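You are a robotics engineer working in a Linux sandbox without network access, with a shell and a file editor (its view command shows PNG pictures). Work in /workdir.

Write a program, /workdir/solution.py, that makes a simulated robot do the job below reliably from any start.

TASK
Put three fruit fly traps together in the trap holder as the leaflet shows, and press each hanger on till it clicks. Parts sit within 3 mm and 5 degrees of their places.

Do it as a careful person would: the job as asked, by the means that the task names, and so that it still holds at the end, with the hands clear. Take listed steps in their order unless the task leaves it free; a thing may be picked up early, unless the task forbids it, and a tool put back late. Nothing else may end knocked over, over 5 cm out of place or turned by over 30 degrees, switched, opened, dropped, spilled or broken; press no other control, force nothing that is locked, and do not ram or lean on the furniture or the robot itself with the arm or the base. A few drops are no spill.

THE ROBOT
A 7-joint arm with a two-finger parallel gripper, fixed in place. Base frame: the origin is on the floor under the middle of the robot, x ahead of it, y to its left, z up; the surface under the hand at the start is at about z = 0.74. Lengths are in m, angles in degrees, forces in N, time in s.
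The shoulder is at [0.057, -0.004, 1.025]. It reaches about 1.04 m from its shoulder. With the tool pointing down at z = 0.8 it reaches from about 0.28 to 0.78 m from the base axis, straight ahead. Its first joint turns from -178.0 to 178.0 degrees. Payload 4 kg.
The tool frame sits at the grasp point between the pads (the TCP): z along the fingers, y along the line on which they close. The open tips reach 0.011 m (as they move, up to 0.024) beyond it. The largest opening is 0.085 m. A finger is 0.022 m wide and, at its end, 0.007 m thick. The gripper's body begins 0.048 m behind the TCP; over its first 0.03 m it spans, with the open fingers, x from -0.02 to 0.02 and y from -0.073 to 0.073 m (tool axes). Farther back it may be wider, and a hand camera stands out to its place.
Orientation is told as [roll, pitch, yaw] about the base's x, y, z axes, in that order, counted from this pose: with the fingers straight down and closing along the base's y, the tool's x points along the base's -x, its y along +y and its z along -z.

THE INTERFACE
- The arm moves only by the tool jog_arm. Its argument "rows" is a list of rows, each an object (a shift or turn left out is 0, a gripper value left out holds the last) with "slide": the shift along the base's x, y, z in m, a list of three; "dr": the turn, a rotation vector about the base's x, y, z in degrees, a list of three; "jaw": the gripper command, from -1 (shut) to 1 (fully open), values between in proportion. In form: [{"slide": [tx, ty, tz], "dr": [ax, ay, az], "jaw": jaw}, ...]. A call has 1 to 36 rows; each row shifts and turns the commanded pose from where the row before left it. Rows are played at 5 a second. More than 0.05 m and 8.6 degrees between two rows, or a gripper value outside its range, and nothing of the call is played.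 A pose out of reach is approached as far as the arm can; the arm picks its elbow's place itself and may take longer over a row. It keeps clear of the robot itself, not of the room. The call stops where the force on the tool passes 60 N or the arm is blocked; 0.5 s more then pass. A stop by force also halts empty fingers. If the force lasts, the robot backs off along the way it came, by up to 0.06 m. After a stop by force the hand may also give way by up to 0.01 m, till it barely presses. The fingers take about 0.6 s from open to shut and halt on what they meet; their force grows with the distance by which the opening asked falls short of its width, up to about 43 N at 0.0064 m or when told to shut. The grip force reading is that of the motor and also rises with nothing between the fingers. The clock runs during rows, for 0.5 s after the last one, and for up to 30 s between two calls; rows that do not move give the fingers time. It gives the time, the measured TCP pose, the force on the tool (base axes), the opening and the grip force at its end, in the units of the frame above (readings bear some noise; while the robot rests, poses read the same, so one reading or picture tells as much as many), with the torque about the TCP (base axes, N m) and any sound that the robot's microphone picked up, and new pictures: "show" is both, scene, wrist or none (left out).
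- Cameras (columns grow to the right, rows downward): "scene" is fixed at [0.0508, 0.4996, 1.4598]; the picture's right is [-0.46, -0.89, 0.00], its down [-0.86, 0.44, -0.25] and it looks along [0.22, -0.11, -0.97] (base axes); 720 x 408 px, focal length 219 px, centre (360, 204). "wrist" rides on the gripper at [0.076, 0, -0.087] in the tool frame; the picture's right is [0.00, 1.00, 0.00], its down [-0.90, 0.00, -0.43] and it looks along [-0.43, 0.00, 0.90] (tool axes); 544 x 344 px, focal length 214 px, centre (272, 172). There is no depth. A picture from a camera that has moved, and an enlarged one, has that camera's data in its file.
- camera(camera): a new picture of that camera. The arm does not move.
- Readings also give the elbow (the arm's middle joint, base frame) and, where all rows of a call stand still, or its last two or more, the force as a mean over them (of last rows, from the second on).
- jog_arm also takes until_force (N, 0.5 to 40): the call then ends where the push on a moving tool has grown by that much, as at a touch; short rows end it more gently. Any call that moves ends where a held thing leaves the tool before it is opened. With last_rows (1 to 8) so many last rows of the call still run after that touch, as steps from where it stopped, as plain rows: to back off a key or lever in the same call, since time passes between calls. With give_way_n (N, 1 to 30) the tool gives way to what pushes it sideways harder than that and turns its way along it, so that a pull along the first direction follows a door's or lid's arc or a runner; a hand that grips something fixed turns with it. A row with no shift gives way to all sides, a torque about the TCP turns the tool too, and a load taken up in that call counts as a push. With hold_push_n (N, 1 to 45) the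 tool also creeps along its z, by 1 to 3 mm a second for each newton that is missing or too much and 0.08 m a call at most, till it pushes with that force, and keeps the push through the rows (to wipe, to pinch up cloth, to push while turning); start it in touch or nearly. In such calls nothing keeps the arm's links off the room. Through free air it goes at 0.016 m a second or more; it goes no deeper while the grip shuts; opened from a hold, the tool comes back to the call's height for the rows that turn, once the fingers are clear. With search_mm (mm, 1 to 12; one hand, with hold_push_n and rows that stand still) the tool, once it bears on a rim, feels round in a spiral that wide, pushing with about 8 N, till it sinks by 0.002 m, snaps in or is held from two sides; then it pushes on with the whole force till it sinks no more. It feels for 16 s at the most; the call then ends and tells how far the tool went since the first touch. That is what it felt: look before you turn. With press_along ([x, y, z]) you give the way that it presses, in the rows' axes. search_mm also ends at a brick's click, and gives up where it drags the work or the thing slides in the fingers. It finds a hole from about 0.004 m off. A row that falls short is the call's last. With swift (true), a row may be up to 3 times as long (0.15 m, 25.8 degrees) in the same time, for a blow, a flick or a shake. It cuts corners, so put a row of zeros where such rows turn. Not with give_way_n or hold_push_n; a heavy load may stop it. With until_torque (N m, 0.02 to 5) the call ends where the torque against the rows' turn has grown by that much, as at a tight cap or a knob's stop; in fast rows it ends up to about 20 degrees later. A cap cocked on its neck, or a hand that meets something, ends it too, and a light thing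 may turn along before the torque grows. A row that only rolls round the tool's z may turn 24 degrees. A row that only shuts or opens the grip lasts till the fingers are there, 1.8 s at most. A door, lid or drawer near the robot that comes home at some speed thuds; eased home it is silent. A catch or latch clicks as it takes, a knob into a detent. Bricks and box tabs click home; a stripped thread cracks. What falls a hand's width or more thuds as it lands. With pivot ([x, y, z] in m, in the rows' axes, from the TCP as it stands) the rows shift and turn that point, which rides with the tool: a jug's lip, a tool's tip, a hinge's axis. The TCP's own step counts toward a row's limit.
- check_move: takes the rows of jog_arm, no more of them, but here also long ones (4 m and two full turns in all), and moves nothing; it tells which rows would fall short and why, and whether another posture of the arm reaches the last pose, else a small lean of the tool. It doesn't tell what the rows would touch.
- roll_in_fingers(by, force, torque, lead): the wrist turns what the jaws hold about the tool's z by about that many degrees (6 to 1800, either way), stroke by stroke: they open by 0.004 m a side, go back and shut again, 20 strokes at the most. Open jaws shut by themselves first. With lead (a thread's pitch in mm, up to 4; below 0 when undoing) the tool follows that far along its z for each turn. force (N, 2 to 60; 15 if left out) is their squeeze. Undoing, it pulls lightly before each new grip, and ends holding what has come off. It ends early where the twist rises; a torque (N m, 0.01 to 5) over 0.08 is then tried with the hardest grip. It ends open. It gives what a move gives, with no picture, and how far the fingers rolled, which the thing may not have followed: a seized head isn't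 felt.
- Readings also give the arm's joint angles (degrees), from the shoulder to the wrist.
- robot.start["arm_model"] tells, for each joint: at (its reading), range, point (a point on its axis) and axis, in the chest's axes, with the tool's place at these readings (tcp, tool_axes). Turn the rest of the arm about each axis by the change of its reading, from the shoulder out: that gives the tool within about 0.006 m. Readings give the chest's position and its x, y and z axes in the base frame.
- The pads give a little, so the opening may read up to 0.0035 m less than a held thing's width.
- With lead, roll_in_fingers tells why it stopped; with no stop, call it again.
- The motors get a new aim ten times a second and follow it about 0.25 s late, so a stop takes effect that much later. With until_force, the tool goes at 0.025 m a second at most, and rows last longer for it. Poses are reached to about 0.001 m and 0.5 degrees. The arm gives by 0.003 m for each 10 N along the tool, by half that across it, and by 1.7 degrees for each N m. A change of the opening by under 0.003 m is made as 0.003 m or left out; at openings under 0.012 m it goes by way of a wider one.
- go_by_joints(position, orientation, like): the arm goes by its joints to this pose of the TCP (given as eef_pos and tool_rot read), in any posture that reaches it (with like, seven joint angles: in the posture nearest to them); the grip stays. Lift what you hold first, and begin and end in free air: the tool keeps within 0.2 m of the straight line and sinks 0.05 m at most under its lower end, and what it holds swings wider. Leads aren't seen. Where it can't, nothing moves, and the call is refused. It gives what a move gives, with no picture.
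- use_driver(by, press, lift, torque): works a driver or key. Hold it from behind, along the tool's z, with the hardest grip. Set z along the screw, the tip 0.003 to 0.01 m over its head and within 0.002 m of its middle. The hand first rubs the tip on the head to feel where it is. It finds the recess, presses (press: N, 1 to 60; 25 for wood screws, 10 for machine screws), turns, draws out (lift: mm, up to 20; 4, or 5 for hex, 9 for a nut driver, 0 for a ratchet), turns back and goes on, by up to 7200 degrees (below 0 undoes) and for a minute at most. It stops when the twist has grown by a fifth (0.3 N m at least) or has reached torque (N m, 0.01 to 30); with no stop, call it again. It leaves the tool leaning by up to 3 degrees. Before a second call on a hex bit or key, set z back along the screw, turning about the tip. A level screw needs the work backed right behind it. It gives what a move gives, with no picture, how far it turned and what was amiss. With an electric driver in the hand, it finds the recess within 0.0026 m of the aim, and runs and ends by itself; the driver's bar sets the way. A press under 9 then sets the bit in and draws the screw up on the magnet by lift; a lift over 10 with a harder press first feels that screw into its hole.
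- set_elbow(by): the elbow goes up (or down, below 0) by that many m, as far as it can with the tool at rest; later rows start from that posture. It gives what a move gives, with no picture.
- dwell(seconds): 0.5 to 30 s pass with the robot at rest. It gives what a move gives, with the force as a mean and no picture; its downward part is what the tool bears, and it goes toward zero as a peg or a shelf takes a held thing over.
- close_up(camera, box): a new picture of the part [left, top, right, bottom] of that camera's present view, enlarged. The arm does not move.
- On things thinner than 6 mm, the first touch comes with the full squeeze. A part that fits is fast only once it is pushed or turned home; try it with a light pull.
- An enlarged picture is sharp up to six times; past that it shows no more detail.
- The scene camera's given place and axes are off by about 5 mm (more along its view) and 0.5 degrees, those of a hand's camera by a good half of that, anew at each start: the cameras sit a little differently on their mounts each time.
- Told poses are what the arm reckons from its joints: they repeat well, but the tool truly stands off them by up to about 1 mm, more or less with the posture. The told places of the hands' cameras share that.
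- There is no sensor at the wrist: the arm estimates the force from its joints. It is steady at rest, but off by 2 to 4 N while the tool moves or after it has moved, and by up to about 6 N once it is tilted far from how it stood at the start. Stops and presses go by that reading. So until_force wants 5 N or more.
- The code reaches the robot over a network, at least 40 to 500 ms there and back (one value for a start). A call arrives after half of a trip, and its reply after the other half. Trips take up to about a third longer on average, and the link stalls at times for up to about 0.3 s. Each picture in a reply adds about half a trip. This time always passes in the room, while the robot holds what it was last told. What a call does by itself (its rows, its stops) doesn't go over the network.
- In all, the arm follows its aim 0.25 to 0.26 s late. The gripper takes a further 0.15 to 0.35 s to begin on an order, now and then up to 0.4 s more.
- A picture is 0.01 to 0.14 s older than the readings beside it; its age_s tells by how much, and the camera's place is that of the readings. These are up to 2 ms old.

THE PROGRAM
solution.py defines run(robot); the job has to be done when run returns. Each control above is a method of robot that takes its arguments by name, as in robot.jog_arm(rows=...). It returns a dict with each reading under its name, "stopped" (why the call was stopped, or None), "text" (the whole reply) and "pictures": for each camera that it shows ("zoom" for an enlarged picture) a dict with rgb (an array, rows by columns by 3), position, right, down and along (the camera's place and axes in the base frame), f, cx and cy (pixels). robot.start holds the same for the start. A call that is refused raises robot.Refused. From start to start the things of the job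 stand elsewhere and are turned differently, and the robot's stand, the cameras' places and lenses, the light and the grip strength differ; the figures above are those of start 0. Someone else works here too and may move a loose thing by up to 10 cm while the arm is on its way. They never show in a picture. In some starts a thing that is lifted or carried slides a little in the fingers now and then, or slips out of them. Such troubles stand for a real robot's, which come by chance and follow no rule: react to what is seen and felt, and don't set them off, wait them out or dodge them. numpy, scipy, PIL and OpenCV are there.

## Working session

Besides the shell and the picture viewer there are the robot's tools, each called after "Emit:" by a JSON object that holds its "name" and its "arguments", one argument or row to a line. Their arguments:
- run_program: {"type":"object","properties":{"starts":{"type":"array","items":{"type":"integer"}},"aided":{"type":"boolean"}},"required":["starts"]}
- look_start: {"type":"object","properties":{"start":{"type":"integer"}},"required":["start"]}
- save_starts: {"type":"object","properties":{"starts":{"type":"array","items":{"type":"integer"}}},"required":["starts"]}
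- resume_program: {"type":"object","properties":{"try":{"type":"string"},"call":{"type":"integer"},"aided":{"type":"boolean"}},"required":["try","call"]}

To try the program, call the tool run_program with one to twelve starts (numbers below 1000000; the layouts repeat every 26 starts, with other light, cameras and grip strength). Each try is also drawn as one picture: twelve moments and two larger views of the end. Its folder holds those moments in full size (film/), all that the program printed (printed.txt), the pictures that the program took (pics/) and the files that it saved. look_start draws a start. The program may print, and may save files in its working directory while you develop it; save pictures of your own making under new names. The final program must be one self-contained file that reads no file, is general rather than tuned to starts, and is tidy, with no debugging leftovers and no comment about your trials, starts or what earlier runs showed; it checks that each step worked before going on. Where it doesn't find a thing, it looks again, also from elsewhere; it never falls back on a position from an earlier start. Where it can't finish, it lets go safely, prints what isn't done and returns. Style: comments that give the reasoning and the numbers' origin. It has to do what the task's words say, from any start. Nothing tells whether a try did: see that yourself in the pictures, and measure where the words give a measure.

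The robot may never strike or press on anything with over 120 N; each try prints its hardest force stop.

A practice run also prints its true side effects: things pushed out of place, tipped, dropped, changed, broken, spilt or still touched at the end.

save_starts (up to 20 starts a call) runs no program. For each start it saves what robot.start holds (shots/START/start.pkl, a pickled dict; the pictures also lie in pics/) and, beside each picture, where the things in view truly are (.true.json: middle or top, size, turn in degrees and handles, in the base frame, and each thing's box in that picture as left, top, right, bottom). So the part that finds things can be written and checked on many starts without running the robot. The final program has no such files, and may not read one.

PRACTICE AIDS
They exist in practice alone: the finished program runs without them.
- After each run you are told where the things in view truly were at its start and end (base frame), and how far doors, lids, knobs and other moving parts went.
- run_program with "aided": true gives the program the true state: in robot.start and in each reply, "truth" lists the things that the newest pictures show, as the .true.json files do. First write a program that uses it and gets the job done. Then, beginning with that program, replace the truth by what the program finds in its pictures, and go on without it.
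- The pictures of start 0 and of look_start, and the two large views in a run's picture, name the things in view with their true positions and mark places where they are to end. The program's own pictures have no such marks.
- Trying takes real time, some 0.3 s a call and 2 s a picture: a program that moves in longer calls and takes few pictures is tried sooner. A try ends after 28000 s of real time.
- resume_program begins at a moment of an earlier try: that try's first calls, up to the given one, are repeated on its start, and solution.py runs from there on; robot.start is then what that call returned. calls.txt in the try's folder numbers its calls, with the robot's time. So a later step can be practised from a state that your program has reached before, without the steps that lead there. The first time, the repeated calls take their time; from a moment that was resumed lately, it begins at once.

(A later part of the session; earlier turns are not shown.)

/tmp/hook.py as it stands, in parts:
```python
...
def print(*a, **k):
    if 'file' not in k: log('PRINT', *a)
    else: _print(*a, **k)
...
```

```bash
cd /workdir && md5sum solution.py old/v8/solution.py && wc -l solution.py && python -c "import ast,sys; ast.parse(open('solution.py').read()); print('ok')" && grep -nE "open\(|pickle|truth|np\.load|imread|imwrite|\.save\(" solution.py | head -20; grep -niE "start [0-9]|trial|earlier run|debug" solution.py | head
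```

```text
c3a3a4174dec1a4b4622509bbb4a7326  solution.py
c3a3a4174dec1a4b4622509bbb4a7326  old/v8/solution.py
2172 solution.py
ok
```

```bash
cd /workdir && sed -n 1,480p solution.py
```

```text
"""Put three fruit fly traps together in the trap holder.

The leaflet's order is: the three bowls into the rings, then onto each bowl's
stem a lure cage (open side up), a lure plug, a dome and last a hanger, whose
eye lies along the holder and which is pressed on till it clicks.

Everything is found with the wrist camera, by fitting the outlines of the
parts to the edges in its pictures.  Lengths are in m and angles in degrees
unless a name or comment says otherwise.
"""
import collections
import contextlib
import functools
import itertools
import math
import re
from dataclasses import dataclass, replace

import cv2
import numpy as np
from scipy.optimize import least_squares
from scipy.spatial import ConvexHull, cKDTree
from scipy.spatial.transform import Rotation

MM = 1e-3
UP = np.array([0.0, 0.0, 1.0])
FLAT = np.eye(3)[:2]            # the two level directions
TABLE = 0.74                    # height of the table top, from the task


class Failure(Exception):
    """A step that could not be done."""


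class Mishap(Exception):
    """Something went otherwise than planned; after a fresh look the step can be tried anew."""


# ---------------------------------------------------------------- geometry

def unit(v):
    return v / np.maximum(np.linalg.norm(v, axis=-1, keepdims=True), 1e-12)


@functools.lru_cache(maxsize=512)
def turn(axis, angle):
    """Rotation matrix about 'x', 'y' or 'z'."""
    i, j = {'x': (1, 2), 'y': (2, 0), 'z': (0, 1)}[axis]
    matrix, cos, sin = np.eye(3), math.cos(math.radians(angle)), math.sin(math.radians(angle))
    matrix[i, i], matrix[i, j], matrix[j, i], matrix[j, j] = cos, -sin, sin, cos
    return matrix


def rotvec(vector):
    """Rotation matrix of a rotation vector in radians."""
    return Rotation.from_rotvec(vector).as_matrix()


def wrap(angle, period=360.0):
    return (angle + period / 2) % period - period / 2


def arccos(value):
    return math.degrees(math.acos(max(-1.0, min(1.0, value))))


def bearing(v):
    return math.degrees(math.atan2(v[1], v[0]))


def level(angle):
    """Level unit vector with this bearing."""
    return turn('z', angle)[:, 0]


def apart(a, b):
    """Distance of two points seen from above."""
    return math.hypot(a[0] - b[0], a[1] - b[1])


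def at_height(point, z):
    return np.array([point[0], point[1], z])


def lattice(directions, reach, step):
    """Shifts of up to reach along each of the directions."""
    ticks = np.arange(-int(reach / step), int(reach / step) + 1) * step
    return np.array(list(itertools.product(ticks, repeat=len(directions)))) @ np.array(directions)


@dataclass(frozen=True)
class Frame:
    """A rigid placement: an origin, and axes as the columns of a matrix."""
    origin: np.ndarray
    axes: np.ndarray

    def out(self, points):
        return np.asarray(points) @ self.axes.T + self.origin

    def into(self, points):
        return (np.asarray(points) - self.origin) @ self.axes

    def __matmul__(self, other):
        return Frame(self.out(other.origin), self.axes @ other.axes)

    def inverse(self):
        return Frame(-self.origin @ self.axes, self.axes.T)

    def shifted(self, by):
        return Frame(self.origin + by, self.axes)

    def turned(self, rotation, pivot):
        return Frame(pivot + rotation @ (self.origin - pivot), rotation @ self.axes)

    def spun(self, angle):
        """Turned about its own z."""
        return Frame(self.origin, self.axes @ turn('z', angle))

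    @property
    def axis(self):
        return self.axes[:, 2]

    @property
    def tilt(self):
        return arccos(self.axes[2, 2])


ORIGIN = Frame(np.zeros(3), np.eye(3))


@dataclass(frozen=True)
class Pose:
    """A pose of the hand.

    heading: bearing of the camera's side of the hand (the tool's x);
    lean:    the fingers point toward the heading by this much;
    roll:    the fingers point to the left of the heading by this much.
    """
    tcp: np.ndarray
    heading: float
    lean: float = 0.0
    roll: float = 0.0

    def frame(self):
        axes = turn('z', self.heading) @ turn('x', self.roll) @ turn('y', -self.lean)
        return Frame(self.tcp, axes * [1, -1, -1])

    @staticmethod
    def of(frame):
        x, y, z = frame.axes.T.tolist()
        return Pose(frame.origin, bearing(y) + 90, bearing([-z[2], x[2]]), arccos(y[2]) - 90)

    def shifted(self, by):
        return Pose(self.tcp + by, self.heading, self.lean, self.roll)

    def backed(self, by):
        """The pose drawn back along the fingers."""
        return self.shifted(-by * self.frame.axis)


# ---------------------------------------------------------------- the parts

class Shape:
    """A turned part.  Its own frame has the origin in the middle of its foot, z up.

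    profile: (radius, height) corners in mm, round the section, outside first;
    hidden:  corners that show no edge worth fitting;
    bulk:    (radius, from, to) cylinders in mm that enclose it, for clearances;
    bands:   (width, from, to) in mm of the straight stretches by which it can be gripped, the best first;
    tilts:   the tilts of its axis at which it can rest on a table;
    clear:   its far edges show through it.
    """
    GRID = 5000                 # cells a metre of the section's bitmap

    def __init__(self, name, profile, bulk, bands=(), tilts=(), hidden=(), clear=False):
        self.name, self.hidden, self.clear = name, hidden, clear
        self.profile, self.bulk, self.bands = (np.array(table, float) * MM for table in (profile, bulk, bands))
        self.radius, self.height = self.bulk[:, 0].max(), self.bulk[:, 2].max()
        self.short = self.height < 0.07         # it fits between the jaws lengthwise
        radii, lows, highs = self.bulk.T
        self.middle = np.average((lows + highs) / 2, weights=radii ** 2 * (highs - lows)) * UP
        # For each way to rest, the tilt and the height of the foot's middle above the table.
        self.rests = [(tilt, (self.profile @ level(tilt - 90)[:2]).max()) for tilt in tilts]
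        size = (self.profile.max(axis=0) * self.GRID).astype(int) + 4
        section = np.zeros(size[::-1], np.uint8)
        corners = np.round((self.profile * self.GRID + [0, 1]) * 16).astype(np.int32)
        cv2.fillPoly(section, [corners], 1, shift=4)
        self.section = cv2.erode(section, np.ones((3, 3), np.uint8)) > 0

    def surface(self):
        """Points on it, so close together that no finger fits between them."""
        rings = [point for a, b in zip(self.profile, self.profile[1:])
                 for point in np.linspace(a, b, int(np.linalg.norm(b - a) / (11 * MM)) + 1, endpoint=False)]
        return np.concatenate([self.circle(r, z, 8 * MM)[0] for r, z in rings + [self.profile[-1]] if r > 0])

    @staticmethod
    def circle(radius, height, spacing):
        a = np.linspace(0, 2 * np.pi, max(12, int(2 * np.pi * radius / spacing)), endpoint=False)
        cos, sin = np.cos(a), np.sin(a)
        return np.c_[radius * cos, radius * sin, height + 0 * a], np.c_[-sin, cos, 0 * a]

    def contours(self, eye, spacing):
        """(points, tangents) of the corner circles and of the walls' outlines."""
        lines = [self.circle(r, z, spacing) for i, (r, z) in enumerate(self.profile)
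                 if r > 0 and i not in self.hidden]
        for (r0, z0), (r1, z1) in zip(self.profile, self.profile[1:]):
            if r0 == 0 or z1 - z0 < 3 * MM:
                continue
            grazing = (r0 + (eye[2] - z0) * (r1 - r0) / (z1 - z0)) / max(np.hypot(*eye[:2]), 1e-6)
            if abs(grazing) >= 1:
                continue
            count = int((z1 - z0) / spacing) + 1
            for side in (-1, 1):
                outward = level(bearing(eye) + side * np.degrees(np.arccos(grazing)))
                run = outward * (r1 - r0) + UP * (z1 - z0)
                points = outward * r0 + UP * z0 + (np.arange(count)[:, None] + 0.5) / count * run
                lines.append((points, np.tile(unit(run), (count, 1))))
        return lines

    def edges(self, eye, spacing=1.5 * MM):
        """Points and tangents of the edges that can be seen from eye (own frame)."""
        points, tangents = (np.concatenate(column) for column in zip(*self.contours(eye, spacing)))
        if self.clear:
            return points, tangents
        steps = np.r_[np.arange(0.8, 10, 0.7), np.arange(10, 2.2 * self.radius / MM, 1.5)] * MM
        rays = points[:, None] + steps[None, :, None] * unit(eye - points)[:, None]
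        rows = np.clip(np.round(rays[..., 2] * self.GRID + 1).astype(int), 0, self.section.shape[0] - 1)
        columns = np.minimum(np.round(np.hypot(rays[..., 0], rays[..., 1]) * self.GRID).astype(int),
                             self.section.shape[1] - 1)
        seen = ~self.section[rows, columns].any(axis=1)
        return points[seen], tangents[seen]

    def convex_pieces(self):
        """Point sets whose convex hulls together make up the part's silhouette."""
        top = int(np.argmax(self.profile[:, 1]))
        rings = [self.circle(r, z, 5 * MM)[0] for r, z in self.profile[:top + 1]]
        return [np.r_[a, b] for a, b in zip(rings, rings[1:])]

    def distance(self, points):
        """Distance of points (own frame) from the enclosing cylinders."""
        across, along = np.hypot(points[..., 0], points[..., 1]), points[..., 2]
        return np.min([np.hypot(np.maximum(across - r, 0), np.maximum(np.maximum(low - along, along - high), 0))
                       for r, low, high in self.bulk], axis=0)


class HangerShape(Shape):
    """The hanger's cap with its eye, a wire ring in the part's xz plane."""
    EYE_HEIGHT, EYE_RADIUS, WIRE = 26 * MM, 7 * MM, 2.2 * MM

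    def __init__(self, *arguments, middle, **options):
        super().__init__(*arguments, **options)
        self.middle = middle * MM * UP      # given in mm, since the eye fills little of its bulk

    def surface(self):
        """With the eye turned any way."""
        eye = [self.circle(r * MM, z * MM, 8 * MM)[0] for r, z in ((9, 26), (6, 33), (2, 35))]
        return np.concatenate([super().surface] + eye)

    def wire(self, spacing):
        ring, along = self.circle(self.EYE_RADIUS, 0, spacing)
        return ring[:, [0, 2, 1]] + self.EYE_HEIGHT * UP, along[:, [0, 2, 1]]

    def contours(self, eye, spacing):
        middle, along = self.wire(spacing)
        across = unit(np.cross(along, eye - middle))
        points = np.r_[middle + self.WIRE * across, middle - self.WIRE * across]
        # Seen nearly edge on, one half of the ring hides the other's outline.
        sight = unit(eye - points)
        gaps = np.linalg.norm(np.cross(self.wire(0.5 * MM)[0][None] - points[:, None], sight[:, None]), axis=2)
        free = gaps.min(axis=1) > 0.9 * self.WIRE
        return super().contours(eye, spacing) + [(points[free], np.r_[along, along][free])]

    def convex_pieces(self):
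        middle, _ = self.wire(3 * MM)
        ball = unit(np.array([v for v in itertools.product((-1, 0, 1), repeat=3) if any(v)])) * self.WIRE
        return super().convex_pieces() + [np.r_[a + ball, b + ball] for a, b in zip(middle, np.roll(middle, 1, 0))]


# Profiles measured in enlarged wrist pictures, to about 0.3 mm.
BOWL = Shape('bowl', [(0, 0), (29.3, 0), (30, 11), (39, 36), (45.5, 36), (45.5, 48), (43.7, 48), (41.7, 46),
                      (41.7, 39), (36.5, 39), (27, 4), (15, 4), (9, 46), (5, 46), (5, 127), (3.5, 129), (0, 129)],
             bulk=[(33, 0, 20), (45.5, 20, 48), (5, 48, 129)], bands=[(10, 95, 127)], tilts=(0, 66.5),
             hidden=(2, 3, 6))
CAGE = Shape('cage', [(5.7, 0), (21, 0), (21, 23), (19, 23), (17.7, 21.7), (17.7, 4), (5.7, 4)],
             bulk=[(21, 0, 23)], bands=[(42, 0, 23)], tilts=(0, 90, 180))
PLUG = Shape('plug', [(6.1, 0), (15, 0), (16.5, 1.5), (16.5, 30.5), (15, 32), (7.8, 32), (6.1, 30.5)],
             bulk=[(16.5, 0, 32)], bands=[(33, 1, 31)], tilts=(0, 90))
DOME = Shape('dome', [(41, 0), (41, 42.5), (33, 54), (12.5, 61.5), (12.5, 79), (5.8, 79)],
             bulk=[(41, 0, 46), (35, 46, 54), (25, 54, 61), (12.5, 61, 79)], bands=[(25, 62, 79), (82, 8, 34)],
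             tilts=(0, 90, 127, 180), hidden=(2,), clear=True)
HANGER = HangerShape('hanger', [(5.5, 0), (11.5, 0), (11.5, 16), (9.2, 18), (0, 18), (0, 12), (5.5, 12)],
                     bulk=[(11.5, 0, 18), (9, 18, 35)], bands=[(23, 0, 16)], tilts=(0, 90, 113), middle=10.5)
# The eye alone, in the hanger's frame; the cap's top only serves to hide its foot.
EYE = HangerShape('eye', [(0, 15.5), (11.5, 15.5), (9.2, 18), (0, 18)], bulk=[(9, 18, 35)], hidden=(1, 2), middle=26)
# A ring of the holder, with heights above the table; only its flat top is fitted.
RING = Shape('ring', [(39, 21), (39, 23), (33.9, 23)], bulk=[(39, 0, 23)], hidden=(0,), clear=True)
# The top 30 mm of a bowl's stem, in the bowl's frame.
STEM = Shape('stem', [(5, 99), (5, 127), (3.5, 129), (0, 129), (0, 99)], bulk=[(5, 99, 129)], hidden=(0,))
RING_PITCH = 0.125
BOARD = np.array([0.175, 0.048, 0.012])     # half length, half width, thickness
# The leaflet is an A3 sheet on a stand, leaning back.
LEAFLET_HALF_WIDTH, LEAFLET_HEIGHT, LEAFLET_LEAN = 0.21, 0.265, 25.0

ORDER = (BOWL, CAGE, PLUG, DOME, HANGER)    # the leaflet's steps 2 to 6
# Height of each part's foot above the bowl's foot in the finished trap: the cage
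# sits on the cone, the plug on the cage's floor, the dome on the bowl's ledge
# and the hanger on the dome's neck.
SEAT = {BOWL: 0.0, CAGE: 46 * MM, PLUG: 50 * MM, DOME: 39 * MM, HANGER: 118 * MM}
# The stem's top meets the palm, or the cage's rim the tips, unless these two are gripped by their
# top 8 mm only.  So they are gripped deeper and left to slide down the stem by this much at most.
SLIDE = {CAGE: 5 * MM, PLUG: 5 * MM}
# A hanger is stood up from this high, so that the corners of the slanting pads can cover most of its short cap.
STAND_GAP = {HANGER: 4 * MM}


# ---------------------------------------------------------------- the hand

FULL_OPENING = 0.085
BOXES_IN_VIEW = 11              # the fingers' boxes and the palm come before the camera


def tip_reach(opening):
    """How far the tips stand beyond the TCP: they swing on 57 mm links (11 mm open, 24 mm shut)."""
    return np.sqrt(0.0572 ** 2 - (opening / 2 - 0.0055) ** 2) - 0.0326


@functools.lru_cache(maxsize=64)
def hand_boxes(opening):
    """The hand as (low, high) boxes in the tool frame, from its data and a side view."""
    tip, pad = tip_reach(opening), opening / 2
    finger = [((-0.011, pad, tip - 0.008), (0.011, pad + 0.008, tip)),
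              ((-0.011, pad, tip - 0.038), (0.011, pad + 0.014, tip - 0.008)),
              ((-0.016, pad, tip - 0.046), (0.016, pad + 0.018, tip - 0.038)),
              ((-0.020, max(pad - 0.005, 0.004), tip - 0.070), (0.020, pad + 0.036, tip - 0.046)),
              ((-0.020, 0.0, -0.105), (0.020, 0.071, tip - 0.070))]
    mirrored = [((a[0], -b[1], a[2]), (b[0], -a[1], b[2])) for a, b in finger]
    body = [((-0.020, -0.030, -0.105), (0.020, 0.030, -0.048)),     # palm
            ((-0.038, -0.038, -0.20), (0.038, 0.038, -0.105)),      # the gripper's motor
            ((-0.050, -0.050, -0.36), (0.050, 0.050, -0.20)),       # wrist
            ((0.062, -0.014, -0.120), (0.097, 0.014, -0.086)),      # camera
            ((-0.055, -0.018, -0.124), (-0.03, 0.018, -0.086)),     # block opposite the camera
            ((0.03, -0.048, -0.172), (0.078, 0.048, -0.138))]       # sensor bar behind the camera
    return np.array(finger + mirrored + body)

# ---------------------------------------------------------------- pictures

# The wrist camera on the tool, as told; its true mount is calibrated at each start.
CAMERA = Frame(np.array([0.0763, 0.0, -0.0867]), turn('y', -25.5) @ turn('z', 90))
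WRIST_SIZE = np.array([544, 344])


class View:
    """A picture with its camera.  For the wrist camera, opening says where the fingers are."""

    def __init__(self, picture, opening=None, mount=None):
        self.rgb = np.asarray(picture['rgb'], np.uint8)
        self.size = np.array(self.rgb.shape[1::-1])
        self.f = picture['f']
        self.centre = np.array([picture['cx'], picture['cy']]) - 0.5    # pixel centres are whole numbers
        u, _, vt = np.linalg.svd(np.array([picture['right'], picture['down'], picture['along']]).T)
        self.told = Frame(np.array(picture['position'], float), u @ vt)
        self.tool = self.told @ CAMERA.inverse()
        self.opening = opening
        self.remount(np.zeros(6) if mount is None else mount)
        # On a logarithmic scale an edge is as strong in shade as in light.
        self.log = cv2.GaussianBlur(np.log(self.rgb.astype(np.float32) + 12), (0, 0), 0.8)
        self._tensors = {}

    def remount(self, mount):
        """mount: the camera's true shift (m) and turn (rad) in its own axes."""
        self.camera = self.told @ Frame(mount[:3], rotvec(mount[3:]))

    def project(self, points):
        local = self.camera.into(points)
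        return self.centre + self.f * local[..., :2] / np.maximum(local[..., 2:], 1e-3)

    def on_level(self, pixel, z):
        """Where a pixel's ray meets the height z."""
        ray = self.camera.axes @ np.r_[(np.asarray(pixel) - self.centre) / self.f, 1]
        return self.camera.origin + ray * (z - self.camera.origin[2]) / min(ray[2], -1e-3)

    def scale(self, point):
        """Pixels a metre at this point."""
        return self.f / max(self.camera.into(point)[2], 0.02)

    def shows(self, points):
        """Which points lie in the picture and not behind the hand."""
        pixels = self.project(points)
        seen = ((pixels > 2) & (pixels < self.size - 3)).all(axis=-1) & (self.camera.into(points)[..., 2] > 0.02)
        if self.opening is not None:
            eye = self.tool.into(self.camera.origin)
            rays = self.tool.into(points) - eye
            rays[np.abs(rays) < 1e-9] = 1e-9
            for low, high in hand_boxes(self.opening)[:BOXES_IN_VIEW]:
                a, b = (low - 0.5 * MM - eye) / rays, (high + 0.5 * MM - eye) / rays
                enter, leave = np.minimum(a, b).max(axis=-1), np.maximum(a, b).min(axis=-1)
                seen &= ~((enter < leave) & (enter < 1) & (leave > 0))
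        return seen

    def hand_mask(self):
        mask = np.zeros(self.size[::-1], np.uint8)
        if self.opening is not None:
            for low, high in hand_boxes(self.opening)[:BOXES_IN_VIEW]:
                self.paint(mask, self.tool.out(list(itertools.product(*zip(low - MM, high + MM)))))
        return mask > 0

    def paint(self, mask, points):
        """Fills the outline of a convex body."""
        pixels = np.clip(self.project(points), -5000, 5000)
        cv2.fillConvexPoly(mask, cv2.convexHull(np.round(pixels * 16).astype(np.int32)), 1, shift=4)

    def silhouette(self, shape, frame):
        mask = np.zeros(self.size[::-1], np.uint8)
        for piece in shape.convex_pieces():
            self.paint(mask, frame.out(piece))
        return mask > 0

    @staticmethod
    def sample(image, pixels):
        """Reads an image at an array of pixels with two leading dimensions."""
        return cv2.remap(image, pixels.astype(np.float32), None, cv2.INTER_LINEAR,
                         borderMode=cv2.BORDER_REPLICATE)

    def tensor(self, blur):
        """The colour gradient's (xx, xy, yy) products, spread over blur pixels."""
        blur = max(0.5, round(blur * 2) / 2)
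        if blur not in self._tensors:
            gx, gy = (cv2.Sobel(self.log, cv2.CV_32F, *d, ksize=1) for d in ((1, 0), (0, 1)))
            products = np.dstack([(gx * gx).sum(2), (gx * gy).sum(2), (gy * gy).sum(2)])
            self._tensors[blur] = cv2.GaussianBlur(products, (0, 0), blur) * max(1.0, blur)
        return self._tensors[blur]

    def edges_of(self, shape, frame, spacing=1.5 * MM):
        """The edges of a part that this picture shows: points (own frame), normals (picture)."""
        points, tangents = shape.edges(frame.into(self.camera.origin), spacing)
        seen = self.shows(frame.out(points))
        points, tangents = points[seen], tangents[seen]
        along = unit(self.project(frame.out(points + 0.1 * MM * tangents)) - self.project(frame.out(points)))
        return points, along[:, ::-1] * [1, -1]

    def match(self, pixels, normals, reach):
        """The offset along each normal of the nearest clear edge, and its strength (0 for none)."""
        steps = np.arange(-reach - 1, reach + 1.01, 0.5)
        lines = pixels[:, None] + steps[None, :, None] * normals[:, None]
        sideways = (normals[:, ::-1] * [1, -1])[:, None]
        values = sum(self.sample(self.log, lines + k * sideways) for k in (-1.5, 0, 1.5)) / 3
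        slope = np.linalg.norm(values[:, 2:] - values[:, :-2], axis=2)
        before, here, after, steps = slope[:, :-2], slope[:, 1:-1], slope[:, 2:], steps[2:-2]
        peak = (here > before) & (here >= after) & (here > 0.02)        # grain stays under 0.02
        merit = peak * here / (here + 0.05) * np.exp(-2 * (steps / reach) ** 2)
        best = np.arange(len(pixels)), merit.argmax(axis=1)
        a, b, c = before[best], here[best], after[best]
        offset = steps[best[1]] + 0.25 * (a - c) / np.minimum(a - 2 * b + c, -1e-6)
        return np.where(peak[best], offset, 0), peak[best] * b / (b + 0.03)


def scan(view, shape, frame, shifts, tolerance):
    """How well a part's edges lie on the picture's edges (0 to 1), for each shift of the part."""
    points, normals = view.edges_of(shape, frame, max(shape.radius / 10, 3 * tolerance))
    if len(points) < 20:
        return np.zeros(len(shifts))
    pixels = view.project(frame.out(points)[None] + shifts[:, None])
    xx, xy, yy = np.moveaxis(view.sample(view.tensor(tolerance * view.scale(frame.origin)), pixels), 2, 0)
    nx, ny = normals.T
    across = np.maximum(xx * nx * nx + 2 * xy * nx * ny + yy * ny * ny, 0)
    excess = np.maximum(np.sqrt(across) - np.sqrt(np.maximum(xx + yy - across, 0)), 0)
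    return (excess / (excess + 0.06)).mean(axis=1)


def search(views, shape, frames, shifts, step):
    """Each frame at the best of the shifts (step apart), the best frames first."""
    scores = np.array([sum(scan(view, shape, frame, shifts, 0.5 * step) for view in views) for frame in frames])
    return [frames[i].shifted(shifts[scores[i].argmax()]) for i in np.argsort(-scores.max(axis=1))]


def refine(views, shape, frame, basis, freedom, reaches=(2.5, 1.8, 1.2, 1.0, 0.8, 0.8)):
    """Fits a part to the edges; returns its frame and the share of its edges that were found.
```

```bash
cd /workdir && sed -n 1700,2172p solution.py
```

```text
        stayed, moved = (refine([view], STEM, frame, np.eye(3), (1.5, 1.5, 0.3, 0, 0, 0))
                         for frame in (bowl.frame, nudged))
        stem, found = moved if moved[1] > stayed[1] + 0.15 else stayed
        if found > 0.45:
            bowl.frame = Frame(at_height(stem.origin, bowl.frame.origin[2]), bowl.frame.axes)
        return found > 0.45

    def measure_eye(self, frame):
        """A hanger's frame, turned about its axis till its eye fits a much enlarged picture."""
        view = self.look(frame.out(EYE.middle), 0.018)
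        frames = [frame.spun(spin) for spin in range(-24, 25, 2)]
        best = search([view], EYE, frames, lattice(frame.axes.T, 1.25 * MM, 0.4 * MM), 0.4 * MM)[0]
        best, _ = refine([view], EYE, best, best.axes, (0.5, 0.5, 0.5, 0, 0, 4), (0.6, 0.5, 0.4))
        return Frame(frame.origin, best.axes)

    def admit(self, view, shape, ring):
        """Counts a part to a trap if the view shows it in its seat there."""
        seat = self.scene.seat(shape, ring)
        # A bowl has 4 mm of play in its ring and the others 1 mm on the stem, where they may have stuck higher up.
        frames = [seat.spun(spin) for spin in spins(shape, 15)]
        frame = search([view], shape, frames, lattice(FLAT, (4 if shape is BOWL else 3) * MM, 0.5 * MM), MM)[0]
        freedom = (2, 2, 0.5) if shape is BOWL else (1, 1, 1.5)
        frame, found = refine([view], shape, frame, np.eye(3), freedom + (0, 0, 8 if shape is HANGER else 0))
        _, quality = judge([view], [evidence(view, shape, self.tint)], shape, frame, found)
        if found < self.SEATED[shape] or quality < self.FOUND:
            return False
        return self.scene.count_in(Thing(shape, self.measure_eye(frame) if shape is HANGER else frame), ring)


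# ---------------------------------------------------------------- the job

class Job:
    TOUCH = 7.0                 # N; the force reading wanders by up to 4 N while the arm moves
    PRESS = 35.0                # N; push fits take up to 30 N
    AWKWARD = 1.2               # the cost of a pick-up with about 5 mm of room round the fingers
    # The task allows 3 mm and 5 degrees, and the camera measures to about 1 mm and 1.5 degrees.
    OFF_CENTRE, OFF_LINE = 2 * MM, 3.0
    TRIES, PATIENCE = 6, 16     # mishaps after which a step, and the whole job, is given up

    def __init__(self, robot):
        self.arm = Arm(robot)
        self.eyes = Eyes(robot, self.arm)
        self.held = None                # a Thing whose frame is in the hand's axes
        self.plan = None                # the plan by which it was taken
        self.upset = False              # a mishap has happened since the last look round
        self.mishaps = 0
        self.clicked = [False] * 3      # for each ring, whether its hanger has clicked

    @property
    def scene(self):
        return self.eyes.scene

    def do(self):
        self.persist(self.eyes.explore)
        for shape in ORDER if self.scene else ():
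            self.persist(self.make_room, shape)
            for ring in range(3):
                self.persist(self.build, shape, ring)

    def finish(self):
        """Empties the hand, takes it clear of the work and tells what is not done."""
        with contextlib.suppress(Mishap):
            self.free_hand()
        with contextlib.suppress(Mishap):
            self.eyes.travel(self.arm.polar(0.45, self.arm.azimuth(self.arm.aim.tcp), Eyes.HIGH, 0))
        self.report()

    def persist(self, step, *arguments):
        """Does a step; after a mishap it frees the hand, looks round and tries anew."""
        for _ in range(min(self.TRIES, self.PATIENCE - self.mishaps)):
            try:
                if self.upset and self.scene:
                    self.free_hand()
                    self.eyes.survey()
                self.upset = False
                return step(*arguments)
            except (Mishap, self.arm.robot.Refused) as mishap:
                print(f'Looking again, since {mishap}.')
                self.upset, self.mishaps = True, self.mishaps + 1
            except Failure as failure:
                print(f'Leaving a step undone, since {failure}.')
                return

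    def build(self, shape, ring):
        """One step of the leaflet on one trap.  The last step ends with mending what is still wrong."""
        self.add(shape, ring)
        for _ in range(4):
            if self.scene.due(ring) or not self.fault(ring):
                break
            if self.clicked[ring]:
                self.straighten(ring)
            else:
                self.press_from_above(ring)

    def fault(self, ring):
        """What is wrong with a trap that has all its parts, or None."""
        holder, hanger = self.scene.holder, self.scene.traps[ring][-1].frame
        if not self.clicked[ring]:
            return 'its hanger has not clicked'
        if apart(hanger.origin, ring_frames(holder)[ring].origin) > self.OFF_CENTRE:
            return 'it stands off the middle of its ring'
        if abs(wrap(bearing(hanger.axes[:, 0]) - bearing(holder.axes[:, 0]), 180)) > self.OFF_LINE:
            return "its hanger's eye does not lie along the holder"
        return None

    def report(self):
        faults = []
        for ring in range(3):
            lacking = ORDER[len(self.scene.traps[ring]) if self.scene else 0:]
            fault = 'it lacks its ' + ', '.join(shape.name for shape in lacking) if lacking else self.fault(ring)
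            if fault:
                faults.append(f'Trap {ring + 1} is not done: {fault}.')
        print('\n'.join(faults) or 'All three traps are together, and each hanger has clicked.')

    # -------- choosing

    def plan_seat(self, thing, ring):
        """A plan that takes a part straight into a trap, or None."""
        scene, shape = self.scene, thing.shape
        if not thing.upright:
            return None
        if shape is HANGER:     # the hand keeps its angle to the eye, which is best measured edge on
            choices = [((spin, spin + 180),) * 2 for spin in (0, 45, 135, 90)]
        else:                   # the camera faces the stem, or looks along the holder, as the part comes up to it
            side = 0 if shape is BOWL else scene.side(thing.middle)
            choices = [(ALL_ROUND, tuple(spin for spin in ALL_ROUND if side * level(spin)[1] < 0.01))]
        trap = tuple(scene.traps[ring])
        seat, cloud = scene.seat(shape, ring).shifted(SLIDE.get(shape, 0) * UP), scene.cloud((thing,) + trap)
        if shape is BOWL:       # a push bends the arm outward, so the later steps drag a trap about 1 mm that way
            seat = seat.shifted(-0.8 * MM * level(self.arm.azimuth(seat.origin)))
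        plans = (scene.plan(holds(shape), Site(thing.frame, taking), [Site(seat, leaving, trap)], cloud)
                 for taking, leaving in choices)
        return next(filter(None, plans), None)

    def plan_stand(self, thing, spots, cloud):
        targets = [self.scene.spot(Frame(spot + STAND_GAP.get(thing.shape, 0) * UP, np.eye(3))) for spot in spots]
        return self.scene.plan(holds(thing.shape), Site(thing.level), targets, cloud)

    def plan_lay(self, thing, spots, cloud):
        """A plan that leaves a part lying on one of the spots, if possible so that it can be stood up from there."""
        scene, shape = self.scene, thing.shape
        later, anyhow = scene.future(thing), []
        for spot in spots:
            lying = [scene.spot(resting_frame(shape, spot, shape.rests[1], heading)) for heading in range(0, 360, 45)]
            chances = {site: self.plan_stand(Thing(shape, site.frame), [spot], later) for site in lying}
            handy = sorted(filter(chances.get, lying), key=lambda site: chances[site].cost)[:3]
            if plan := scene.plan(holds(shape), Site(thing.level), handy, cloud):
                return plan
            anyhow += lying
        return scene.plan(holds(shape), Site(thing.level), anyhow, cloud)

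    def plan_snatch(self, thing, spots, cloud):
        """A plan that brings a part to one of the spots just as it lies."""
        start = thing.level
        moved = [Frame(at_height(spot, start.origin[2]), turn('z', angle) @ start.axes)
                 for spot in spots[:4] for angle in (0, 90, 180, 270)]
        return self.scene.plan(snatches(thing.shape, round(start.tilt)), Site(start, (0,)),
                               [self.scene.spot(frame, (0,)) for frame in moved], cloud)

    def plan_table(self, thing):
        """A plan that puts a part on a free spot: upright if it can be, and else as well as it can be."""
        spots, cloud = self.scene.free_spots(thing), self.scene.cloud([thing])
        planners = [self.plan_stand] + [self.plan_lay] * (not thing.upright) + [self.plan_snatch]
        return next(filter(None, (planner(thing, spots, cloud) for planner in planners)), None)

    @staticmethod
    def handiest(things, planner):
        """The part for which the planner has the best plan, or None."""
        plans = [(planner(thing), thing) for thing in things]
        plans = [(round(plan.target.frame.tilt), plan.cost, k) for k, (plan, _) in enumerate(plans) if plan]
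        return things[min(plans)[2]] if plans else None

    def in_the_way(self, things):
        """The loose part near these that is the easiest to move off, or None."""
        neighbours = [other for other in self.scene.loose
                      if other not in things and any(apart(other.middle, thing.middle) < 0.13 for thing in things)]
        return self.handiest(neighbours, self.plan_table)

    def make_room(self, next_shape):
        """Moves the parts of later steps that the hand could hardly get at once the traps have grown."""
        scene = self.scene
        for thing in [thing for thing in scene.loose if ORDER.index(thing.shape) > ORDER.index(next_shape)]:
            # Its loose neighbours do not count, since those can still be moved then.
            later = scene.ease(thing, scene.future(thing, scene.loose))
            if later > self.AWKWARD and later >= scene.ease(thing, scene.cloud(scene.loose)) + 0.2:
                if not self.plan_table(thing) and (neighbour := self.in_the_way([thing])):
                    self.shift(neighbour)
                if self.plan_table(thing):
                    self.shift(thing)

    def add(self, shape, ring):
        """Puts the handiest part of a kind into a trap, after standing it up or clearing the way if need be."""
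        scene, to_seat = self.scene, functools.partial(self.plan_seat, ring=ring)
        for _ in range(8):
            if scene.due(ring) is not shape:
                return
            things = [thing for thing in scene.loose if thing.shape is shape]
            if not things:
                raise (Mishap if shape in self.eyes.sought() else Failure)(f'no further {shape.name} was found')
            things = [thing for thing in things if scene.blocks(thing, ring)] or things
            if thing := self.handiest(things, to_seat):
                if self.take(thing, to_seat):
                    return self.fit(ring)
                continue
            thing = self.handiest(things, self.plan_table) or self.in_the_way(things)
            if not thing:
                raise Failure(f'the hand cannot get at a {shape.name}')
            self.shift(thing)
        raise Failure(f'no {shape.name} would stand ready')

    # -------- handling

    def shift(self, thing):
        if self.take(thing, self.plan_table):
            self.set_down(self.plan.leave, self.plan.target.frame)

    @contextlib.contextmanager
    def attempt(self, pose):
        """If a move to or from this pose goes wrong, later plans prefer other ways."""
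        try:
            yield
        except Mishap:
            self.scene.shunned.append(pose)
            raise

    def take(self, thing, planner):
        """Picks a part up after a look from just behind the grip; false if that look leaves the planner no way."""
        arm, shape = self.arm, thing.shape
        for looks in range(4):
            plan = planner(thing)
            if plan is None:
                return False
            arm.set_jaws(plan.hold.opening)
            ready = plan.take.backed(BACK)
            if looks and np.linalg.norm(ready.tcp - arm.aim.tcp) < 0.012 and \
                    abs(wrap(ready.heading - arm.aim.heading)) < 20:
                break
            with self.attempt(plan.take):
                self.eyes.travel(ready)
            if not self.eyes.confirm(thing):
                self.scene.loose.remove(thing)
                self.eyes.last_seen[shape] = thing.middle
                raise Mishap(f'the {shape.name} is no longer where it was')
        self.scene.loose.remove(thing)
        self.grip(thing, plan)
        arm.move(plan.take.shifted(0.025 * UP), step=0.01)
        return True

    def grip(self, thing, plan):
        """Shuts the jaws on a part with their full force, from just behind the grip."""
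        arm, shape, ready = self.arm, thing.shape, plan.take.backed(BACK)
        self.eyes.last_seen[shape] = thing.middle
        with self.attempt(plan.take):
            arm.move(ready)
            if arm.feel(plan.take, self.TOUCH):
                arm.move(ready)
                raise Mishap(f'the hand met something on its way to the {shape.name}')
            arm.set_jaws(0)
            if not plan.hold.spanned_by(arm.opening):
                arm.set_jaws(plan.hold.opening)
                arm.move(ready)
                raise Mishap(f'the jaws did not close on the {shape.name} as they should')
        in_hand = arm.pose.frame.inverse() @ thing.frame
        # The closing jaws have centred the part between them.
        off_centre = in_hand.out(plan.hold.height * UP)[1]
        self.held, self.plan = Thing(shape, in_hand.shifted([0, -off_centre, 0])), plan

    def holding(self):
        return self.held is not None and self.plan.hold.spanned_by(self.arm.opening)

    def check_grip(self):
        if not self.holding():
            raise Mishap(f'the {self.held.shape.name} slipped in the fingers')

    def gauge(self):
        """Measures how the held part sits in the hand."""
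        self.check_grip()
        if isinstance(self.plan.hold, Snatch):      # it is only put down again, which needs no measure
            return
        shape = self.held.shape
        view = self.eyes.close_look(shape, self.arm.pose.frame.out(self.held.middle))
        hand = view.tool
        spun = [(hand @ self.held.frame).spun(spin) for spin in spins(shape, 15)]
        expected = search([view], shape, spun, np.zeros((1, 3)), 1.5 * MM)[0]
        # Between flat pads it can slide along them and turn about the line on which they close.
        turned = [frame.turned(rotvec(angle * hand.axes[:, 1]), hand.origin)
                  for frame in spun for angle in np.radians(np.arange(-30, 31, 5))]
        slid = search([view], shape, turned, lattice(hand.axes.T[::2], 0.015, 1.5 * MM), 1.5 * MM)[0]
        freedom = 2, 0.5, 2, 0.7, 2, 6 if shape is HANGER else 0
        stayed, moved = (refine([view], shape, frame, hand.axes, freedom) for frame in (expected, slid))
        frame, found = moved if moved[1] > stayed[1] + 0.08 else stayed
        if found < 0.3:
            raise Mishap(f'the {shape.name} does not sit in the hand as it should')
        self.held.frame = hand.inverse() @ frame

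    def placing(self, target, align=False):
        """The hand's pose that brings the held part to a frame, with the least turning.

        align: a hanger's eye is also measured, and turned into the frame's xz plane.
        """
        part = self.arm.pose.frame @ self.held.frame
        if align:
            part = self.eyes.measure_eye(part)
            self.held.frame = self.arm.pose.frame.inverse() @ part
        axes = Rotation.align_vectors(target.axis, part.axis)[0].as_matrix() @ part.axes
        if align:
            axes = turn('z', wrap(bearing(target.axes[:, 0]) - bearing(axes[:, 0]), 180)) @ axes
        return Pose.of(Frame(target.origin, axes) @ self.held.frame.inverse())

    def let_go(self):
        if self.held:
            self.held = None
            self.arm.set_jaws(self.plan.hold.opening)

    def set_down(self, pose, target):
        """Puts the held part on the table at a frame, where the hand will have about this pose."""
        arm, shape = self.arm, self.held.shape
        self.eyes.travel(pose.shifted(0.04 * UP), self.held)
        self.gauge()
        down = self.placing(target)
        down = down.shifted(max(0.0, MM - hand_height(down.frame, arm.opening)) * UP)
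        arm.move(down.shifted(0.015 * UP))
        if arm.feel(down, self.TOUCH, 0.003) and arm.pose.tcp[2] > down.tcp[2] + 4 * MM:
            self.scene.shunned.append(pose)
            raise Mishap(f'the {shape.name} did not get down to the table')
        placed = Thing(shape, down.frame @ self.held.frame)
        if placed.upright:
            placed.frame = Frame(at_height(placed.frame.origin, TABLE), placed.frame.axes)
        self.scene.loose.append(placed)
        self.let_go()
        arm.move(arm.aim.backed(BACK), step=0.02)

    def free_hand(self):
        """Puts a part that is still in the jaws back where it came from, or else down where the hand is."""
        arm, plan = self.arm, self.plan
        if self.holding():
            with contextlib.suppress(Mishap):
                self.set_down(plan.take, plan.source.frame)
        if self.held and arm.opening > 2 * MM and not self.scene.over_stem(arm.pose.frame.out(self.held.frame.origin)):
            # It is not known how it sits, as when a hanger has slid till the jaws caught its eye.
            # Over a stem it may have dropped onto that, and is not to be dragged off sideways.
            dangling = Thing(self.held.shape, self.held.frame.shifted([0, 0, 0.02]))
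            with contextlib.suppress(Mishap):
                self.eyes.travel(plan.take.shifted(0.05 * UP), dangling)
            arm.feel(arm.aim.shifted(min(0.0, plan.take.tcp[2] - arm.aim.tcp[2]) * UP), self.TOUCH, 0.003)
        if self.held:
            self.eyes.last_seen[self.held.shape] = arm.pose.frame.out(self.held.middle)
            if arm.opening > 2 * MM:
                self.let_go()
            self.held = None
            arm.move(arm.aim.shifted(0.03 * UP), step=0.02)

    # -------- building

    def hovers(self, ready):
        """Poses from which to measure the held part, before it goes to the pose ready over its seat.

        Beside the holder a part that slips falls clear of the open trap, and best so far from it that
        the hand can get at it again.  Close to the stem the two are measured better against each other,
        which serves for further tries.
        """
        shape, scene = self.held.shape, self.scene
        if shape is BOWL:
            return [ready] * 3
        outward = scene.side(self.plan.source.frame.origin) * scene.holder.axes[:, 1]
        beside = [ready.shifted((BOARD[1] + radius + MARGIN + 2 * MM) * outward)
                  for radius in (DOME.radius, shape.radius)]
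        close = ready.shifted(-(shape.radius + 8 * MM) * level(ready.heading))
        return [pose for pose in beside if self.arm.strain(pose) < 0.9][:1] + [close] * 3

    def fit(self, ring):
        """Lowers the held part into its ring, or threads it onto the stem."""
        arm, shape, seat = self.arm, self.held.shape, self.plan.target.frame
        entry = (TABLE + RING.height if shape is BOWL else TABLE + BOARD[2] + BOWL.height) - seat.origin[2]
        clear = (entry + MARGIN + 2 * MM) * UP
        hovers = self.hovers(self.plan.leave.shifted(clear))
        for number, hover in enumerate(hovers, 1):
            self.eyes.travel(hover, self.held)
            self.gauge()
            if shape is not BOWL:
                bowl = self.scene.traps[ring][0]
                if not self.eyes.measure_stem(bowl) and number < len(hovers):
                    continue
                seat = Frame(at_height(bowl.frame.origin, seat.origin[2]), seat.axes)
            down = self.placing(seat, align=shape is HANGER)
            arm.move(down.shifted(clear), down.shifted((entry + 4 * MM) * UP))
            self.check_grip()
            # An unclicked hanger stands 2 mm above its seat.
            if self.lower(down.shifted(3 * MM * UP) if shape is HANGER else down, down.shifted(clear)):
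                break
        else:
            raise Mishap(f'the {shape.name} would not go down to its seat')
        if shape is HANGER and self.holding():
            self.press()
        self.leave_trap(shape, ring)

    def lower(self, down, back):
        """Feels the way down to a pose, the first 12 mm at half speed; if held up, it goes back and returns false.

        A part that slips here is left to find its seat: the jaws may have shut on the stem, and must not lift that.
        """
        arm = self.arm
        entered = down.shifted(max(0.0, arm.aim.tcp[2] - down.tcp[2] - 0.012) * UP)
        stopped = arm.feel(entered, self.TOUCH, 0.002) or arm.feel(down, self.TOUCH)
        if not stopped or arm.pose.tcp[2] < down.tcp[2] + 3 * MM or not self.holding():
            return True
        with contextlib.suppress(Mishap):
            arm.move(back)
        return not self.holding()

    def press(self):
        """Pushes down on a hanger till it clicks, by 8 mm at most.  The arm is springy: a step adds about 3 N."""
        arm, start = self.arm, self.arm.pose.tcp[2]
        for _ in range(20):
            if arm.catch or arm.push > self.PRESS or arm.pose.tcp[2] < start - 8 * MM:
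                break
            if arm.play([arm.aim.shifted(-2 * MM * UP)] * 2):
                break
        arm.play(arm.path(arm.aim, arm.pose, 0.005) + [arm.pose] * 2)     # takes the push off before the jaws open

    def leave_trap(self, shape, ring):
        """Lets go, rises till the tips are 2 cm above a finished trap, and checks the part's seat."""
        arm, scene = self.arm, self.scene
        del scene.traps[ring][ORDER.index(shape):]
        self.eyes.last_seen[shape] = middle = scene.seat(shape, ring).out(shape.middle)
        self.let_go()
        if arm.catch is not None:
            self.clicked[ring], arm.catch = arm.catch, None
        top = TABLE + BOARD[2] + SEAT[HANGER] + HANGER.height
        arm.move(arm.aim.shifted((top + 0.02 + tip_reach(arm.opening) - arm.aim.tcp[2]) * UP), step=0.02)
        if not self.eyes.admit(self.eyes.close_look(shape, middle), shape, ring):
            raise Mishap(f'the {shape.name} does not sit as it should')

    def press_from_above(self, ring):
        """Presses a hanger on by the top of its eye with the shut fingertips, which cannot slide on it."""
        arm, hanger = self.arm, self.scene.traps[ring][-1].frame
        top = hanger.out((HANGER.height + 2 * MM) * UP)
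        heading = arm.azimuth(top) + wrap(bearing(hanger.axes[:, 0]) - arm.azimuth(top), 180)
        upright = Pose(top, heading).backed(tip_reach(0)).frame
        for lean in (0, 10, 20):        # far out the fingers have to point away from the robot
            touch = Pose.of(upright.turned(rotvec(math.radians(lean) * level(arm.azimuth(top) - 90)), top))
            if arm.strain(touch.shifted(0.03 * UP)) < 0.9:
                break
        arm.set_jaws(0)
        self.eyes.travel(touch.shifted(0.025 * UP))
        arm.feel(touch, self.TOUCH, 0.003)
        self.press()
        self.leave_trap(HANGER, ring)

    def straighten(self, ring):
        """Centres and turns a trap by its clicked hanger, on which it hangs when that is lifted by 1 mm."""
        arm, scene, trap = self.arm, self.scene, self.scene.traps[ring]
        site = Site(trap[-1].frame, (0, 180), tuple(trap[:-1]))
        plan = scene.plan(holds(HANGER), site, [site], scene.cloud(trap))
        if plan is None:
            raise Failure('the hand cannot get at a hanger on its trap')
        arm.set_jaws(plan.hold.opening)
        self.eyes.travel(plan.take.backed(BACK))
        self.grip(trap[-1], plan)
        with contextlib.suppress(Mishap):       # come what may, the trap is let go of in its ring
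            self.gauge()
            foot = at_height(ring_frames(scene.holder)[ring].origin, arm.pose.frame.out(self.held.frame.origin)[2])
            down = self.placing(Frame(foot, scene.holder.axes), align=True)
            arm.move(arm.aim.shifted(MM * UP), down.shifted(MM * UP), down)
        self.leave_trap(HANGER, ring)


def run(robot):
    job = Job(robot)
    try:
        job.do()
    finally:
        job.finish()
```

```bash
cd /workdir && grep -n "print(" solution.py; python -m pyflakes solution.py 2>&1 | head; grep -n "^import\|^from" solution.py
```

```text
1777:                print(f'Looking again, since {mishap}.')
1780:                print(f'Leaving a step undone, since {failure}.')
1812:        print('\n'.join(faults) or 'All three traps are together, and each hanger has clicked.')
python3.13: No module named pyflakes
11:import collections
12:import contextlib
13:import functools
14:import itertools
15:import math
16:import re
17:from dataclasses import dataclass, replace
19:import cv2
20:import numpy as np
21:from scipy.optimize import least_squares
22:from scipy.spatial import ConvexHull, cKDTree
23:from scipy.spatial.transform import Rotation
```

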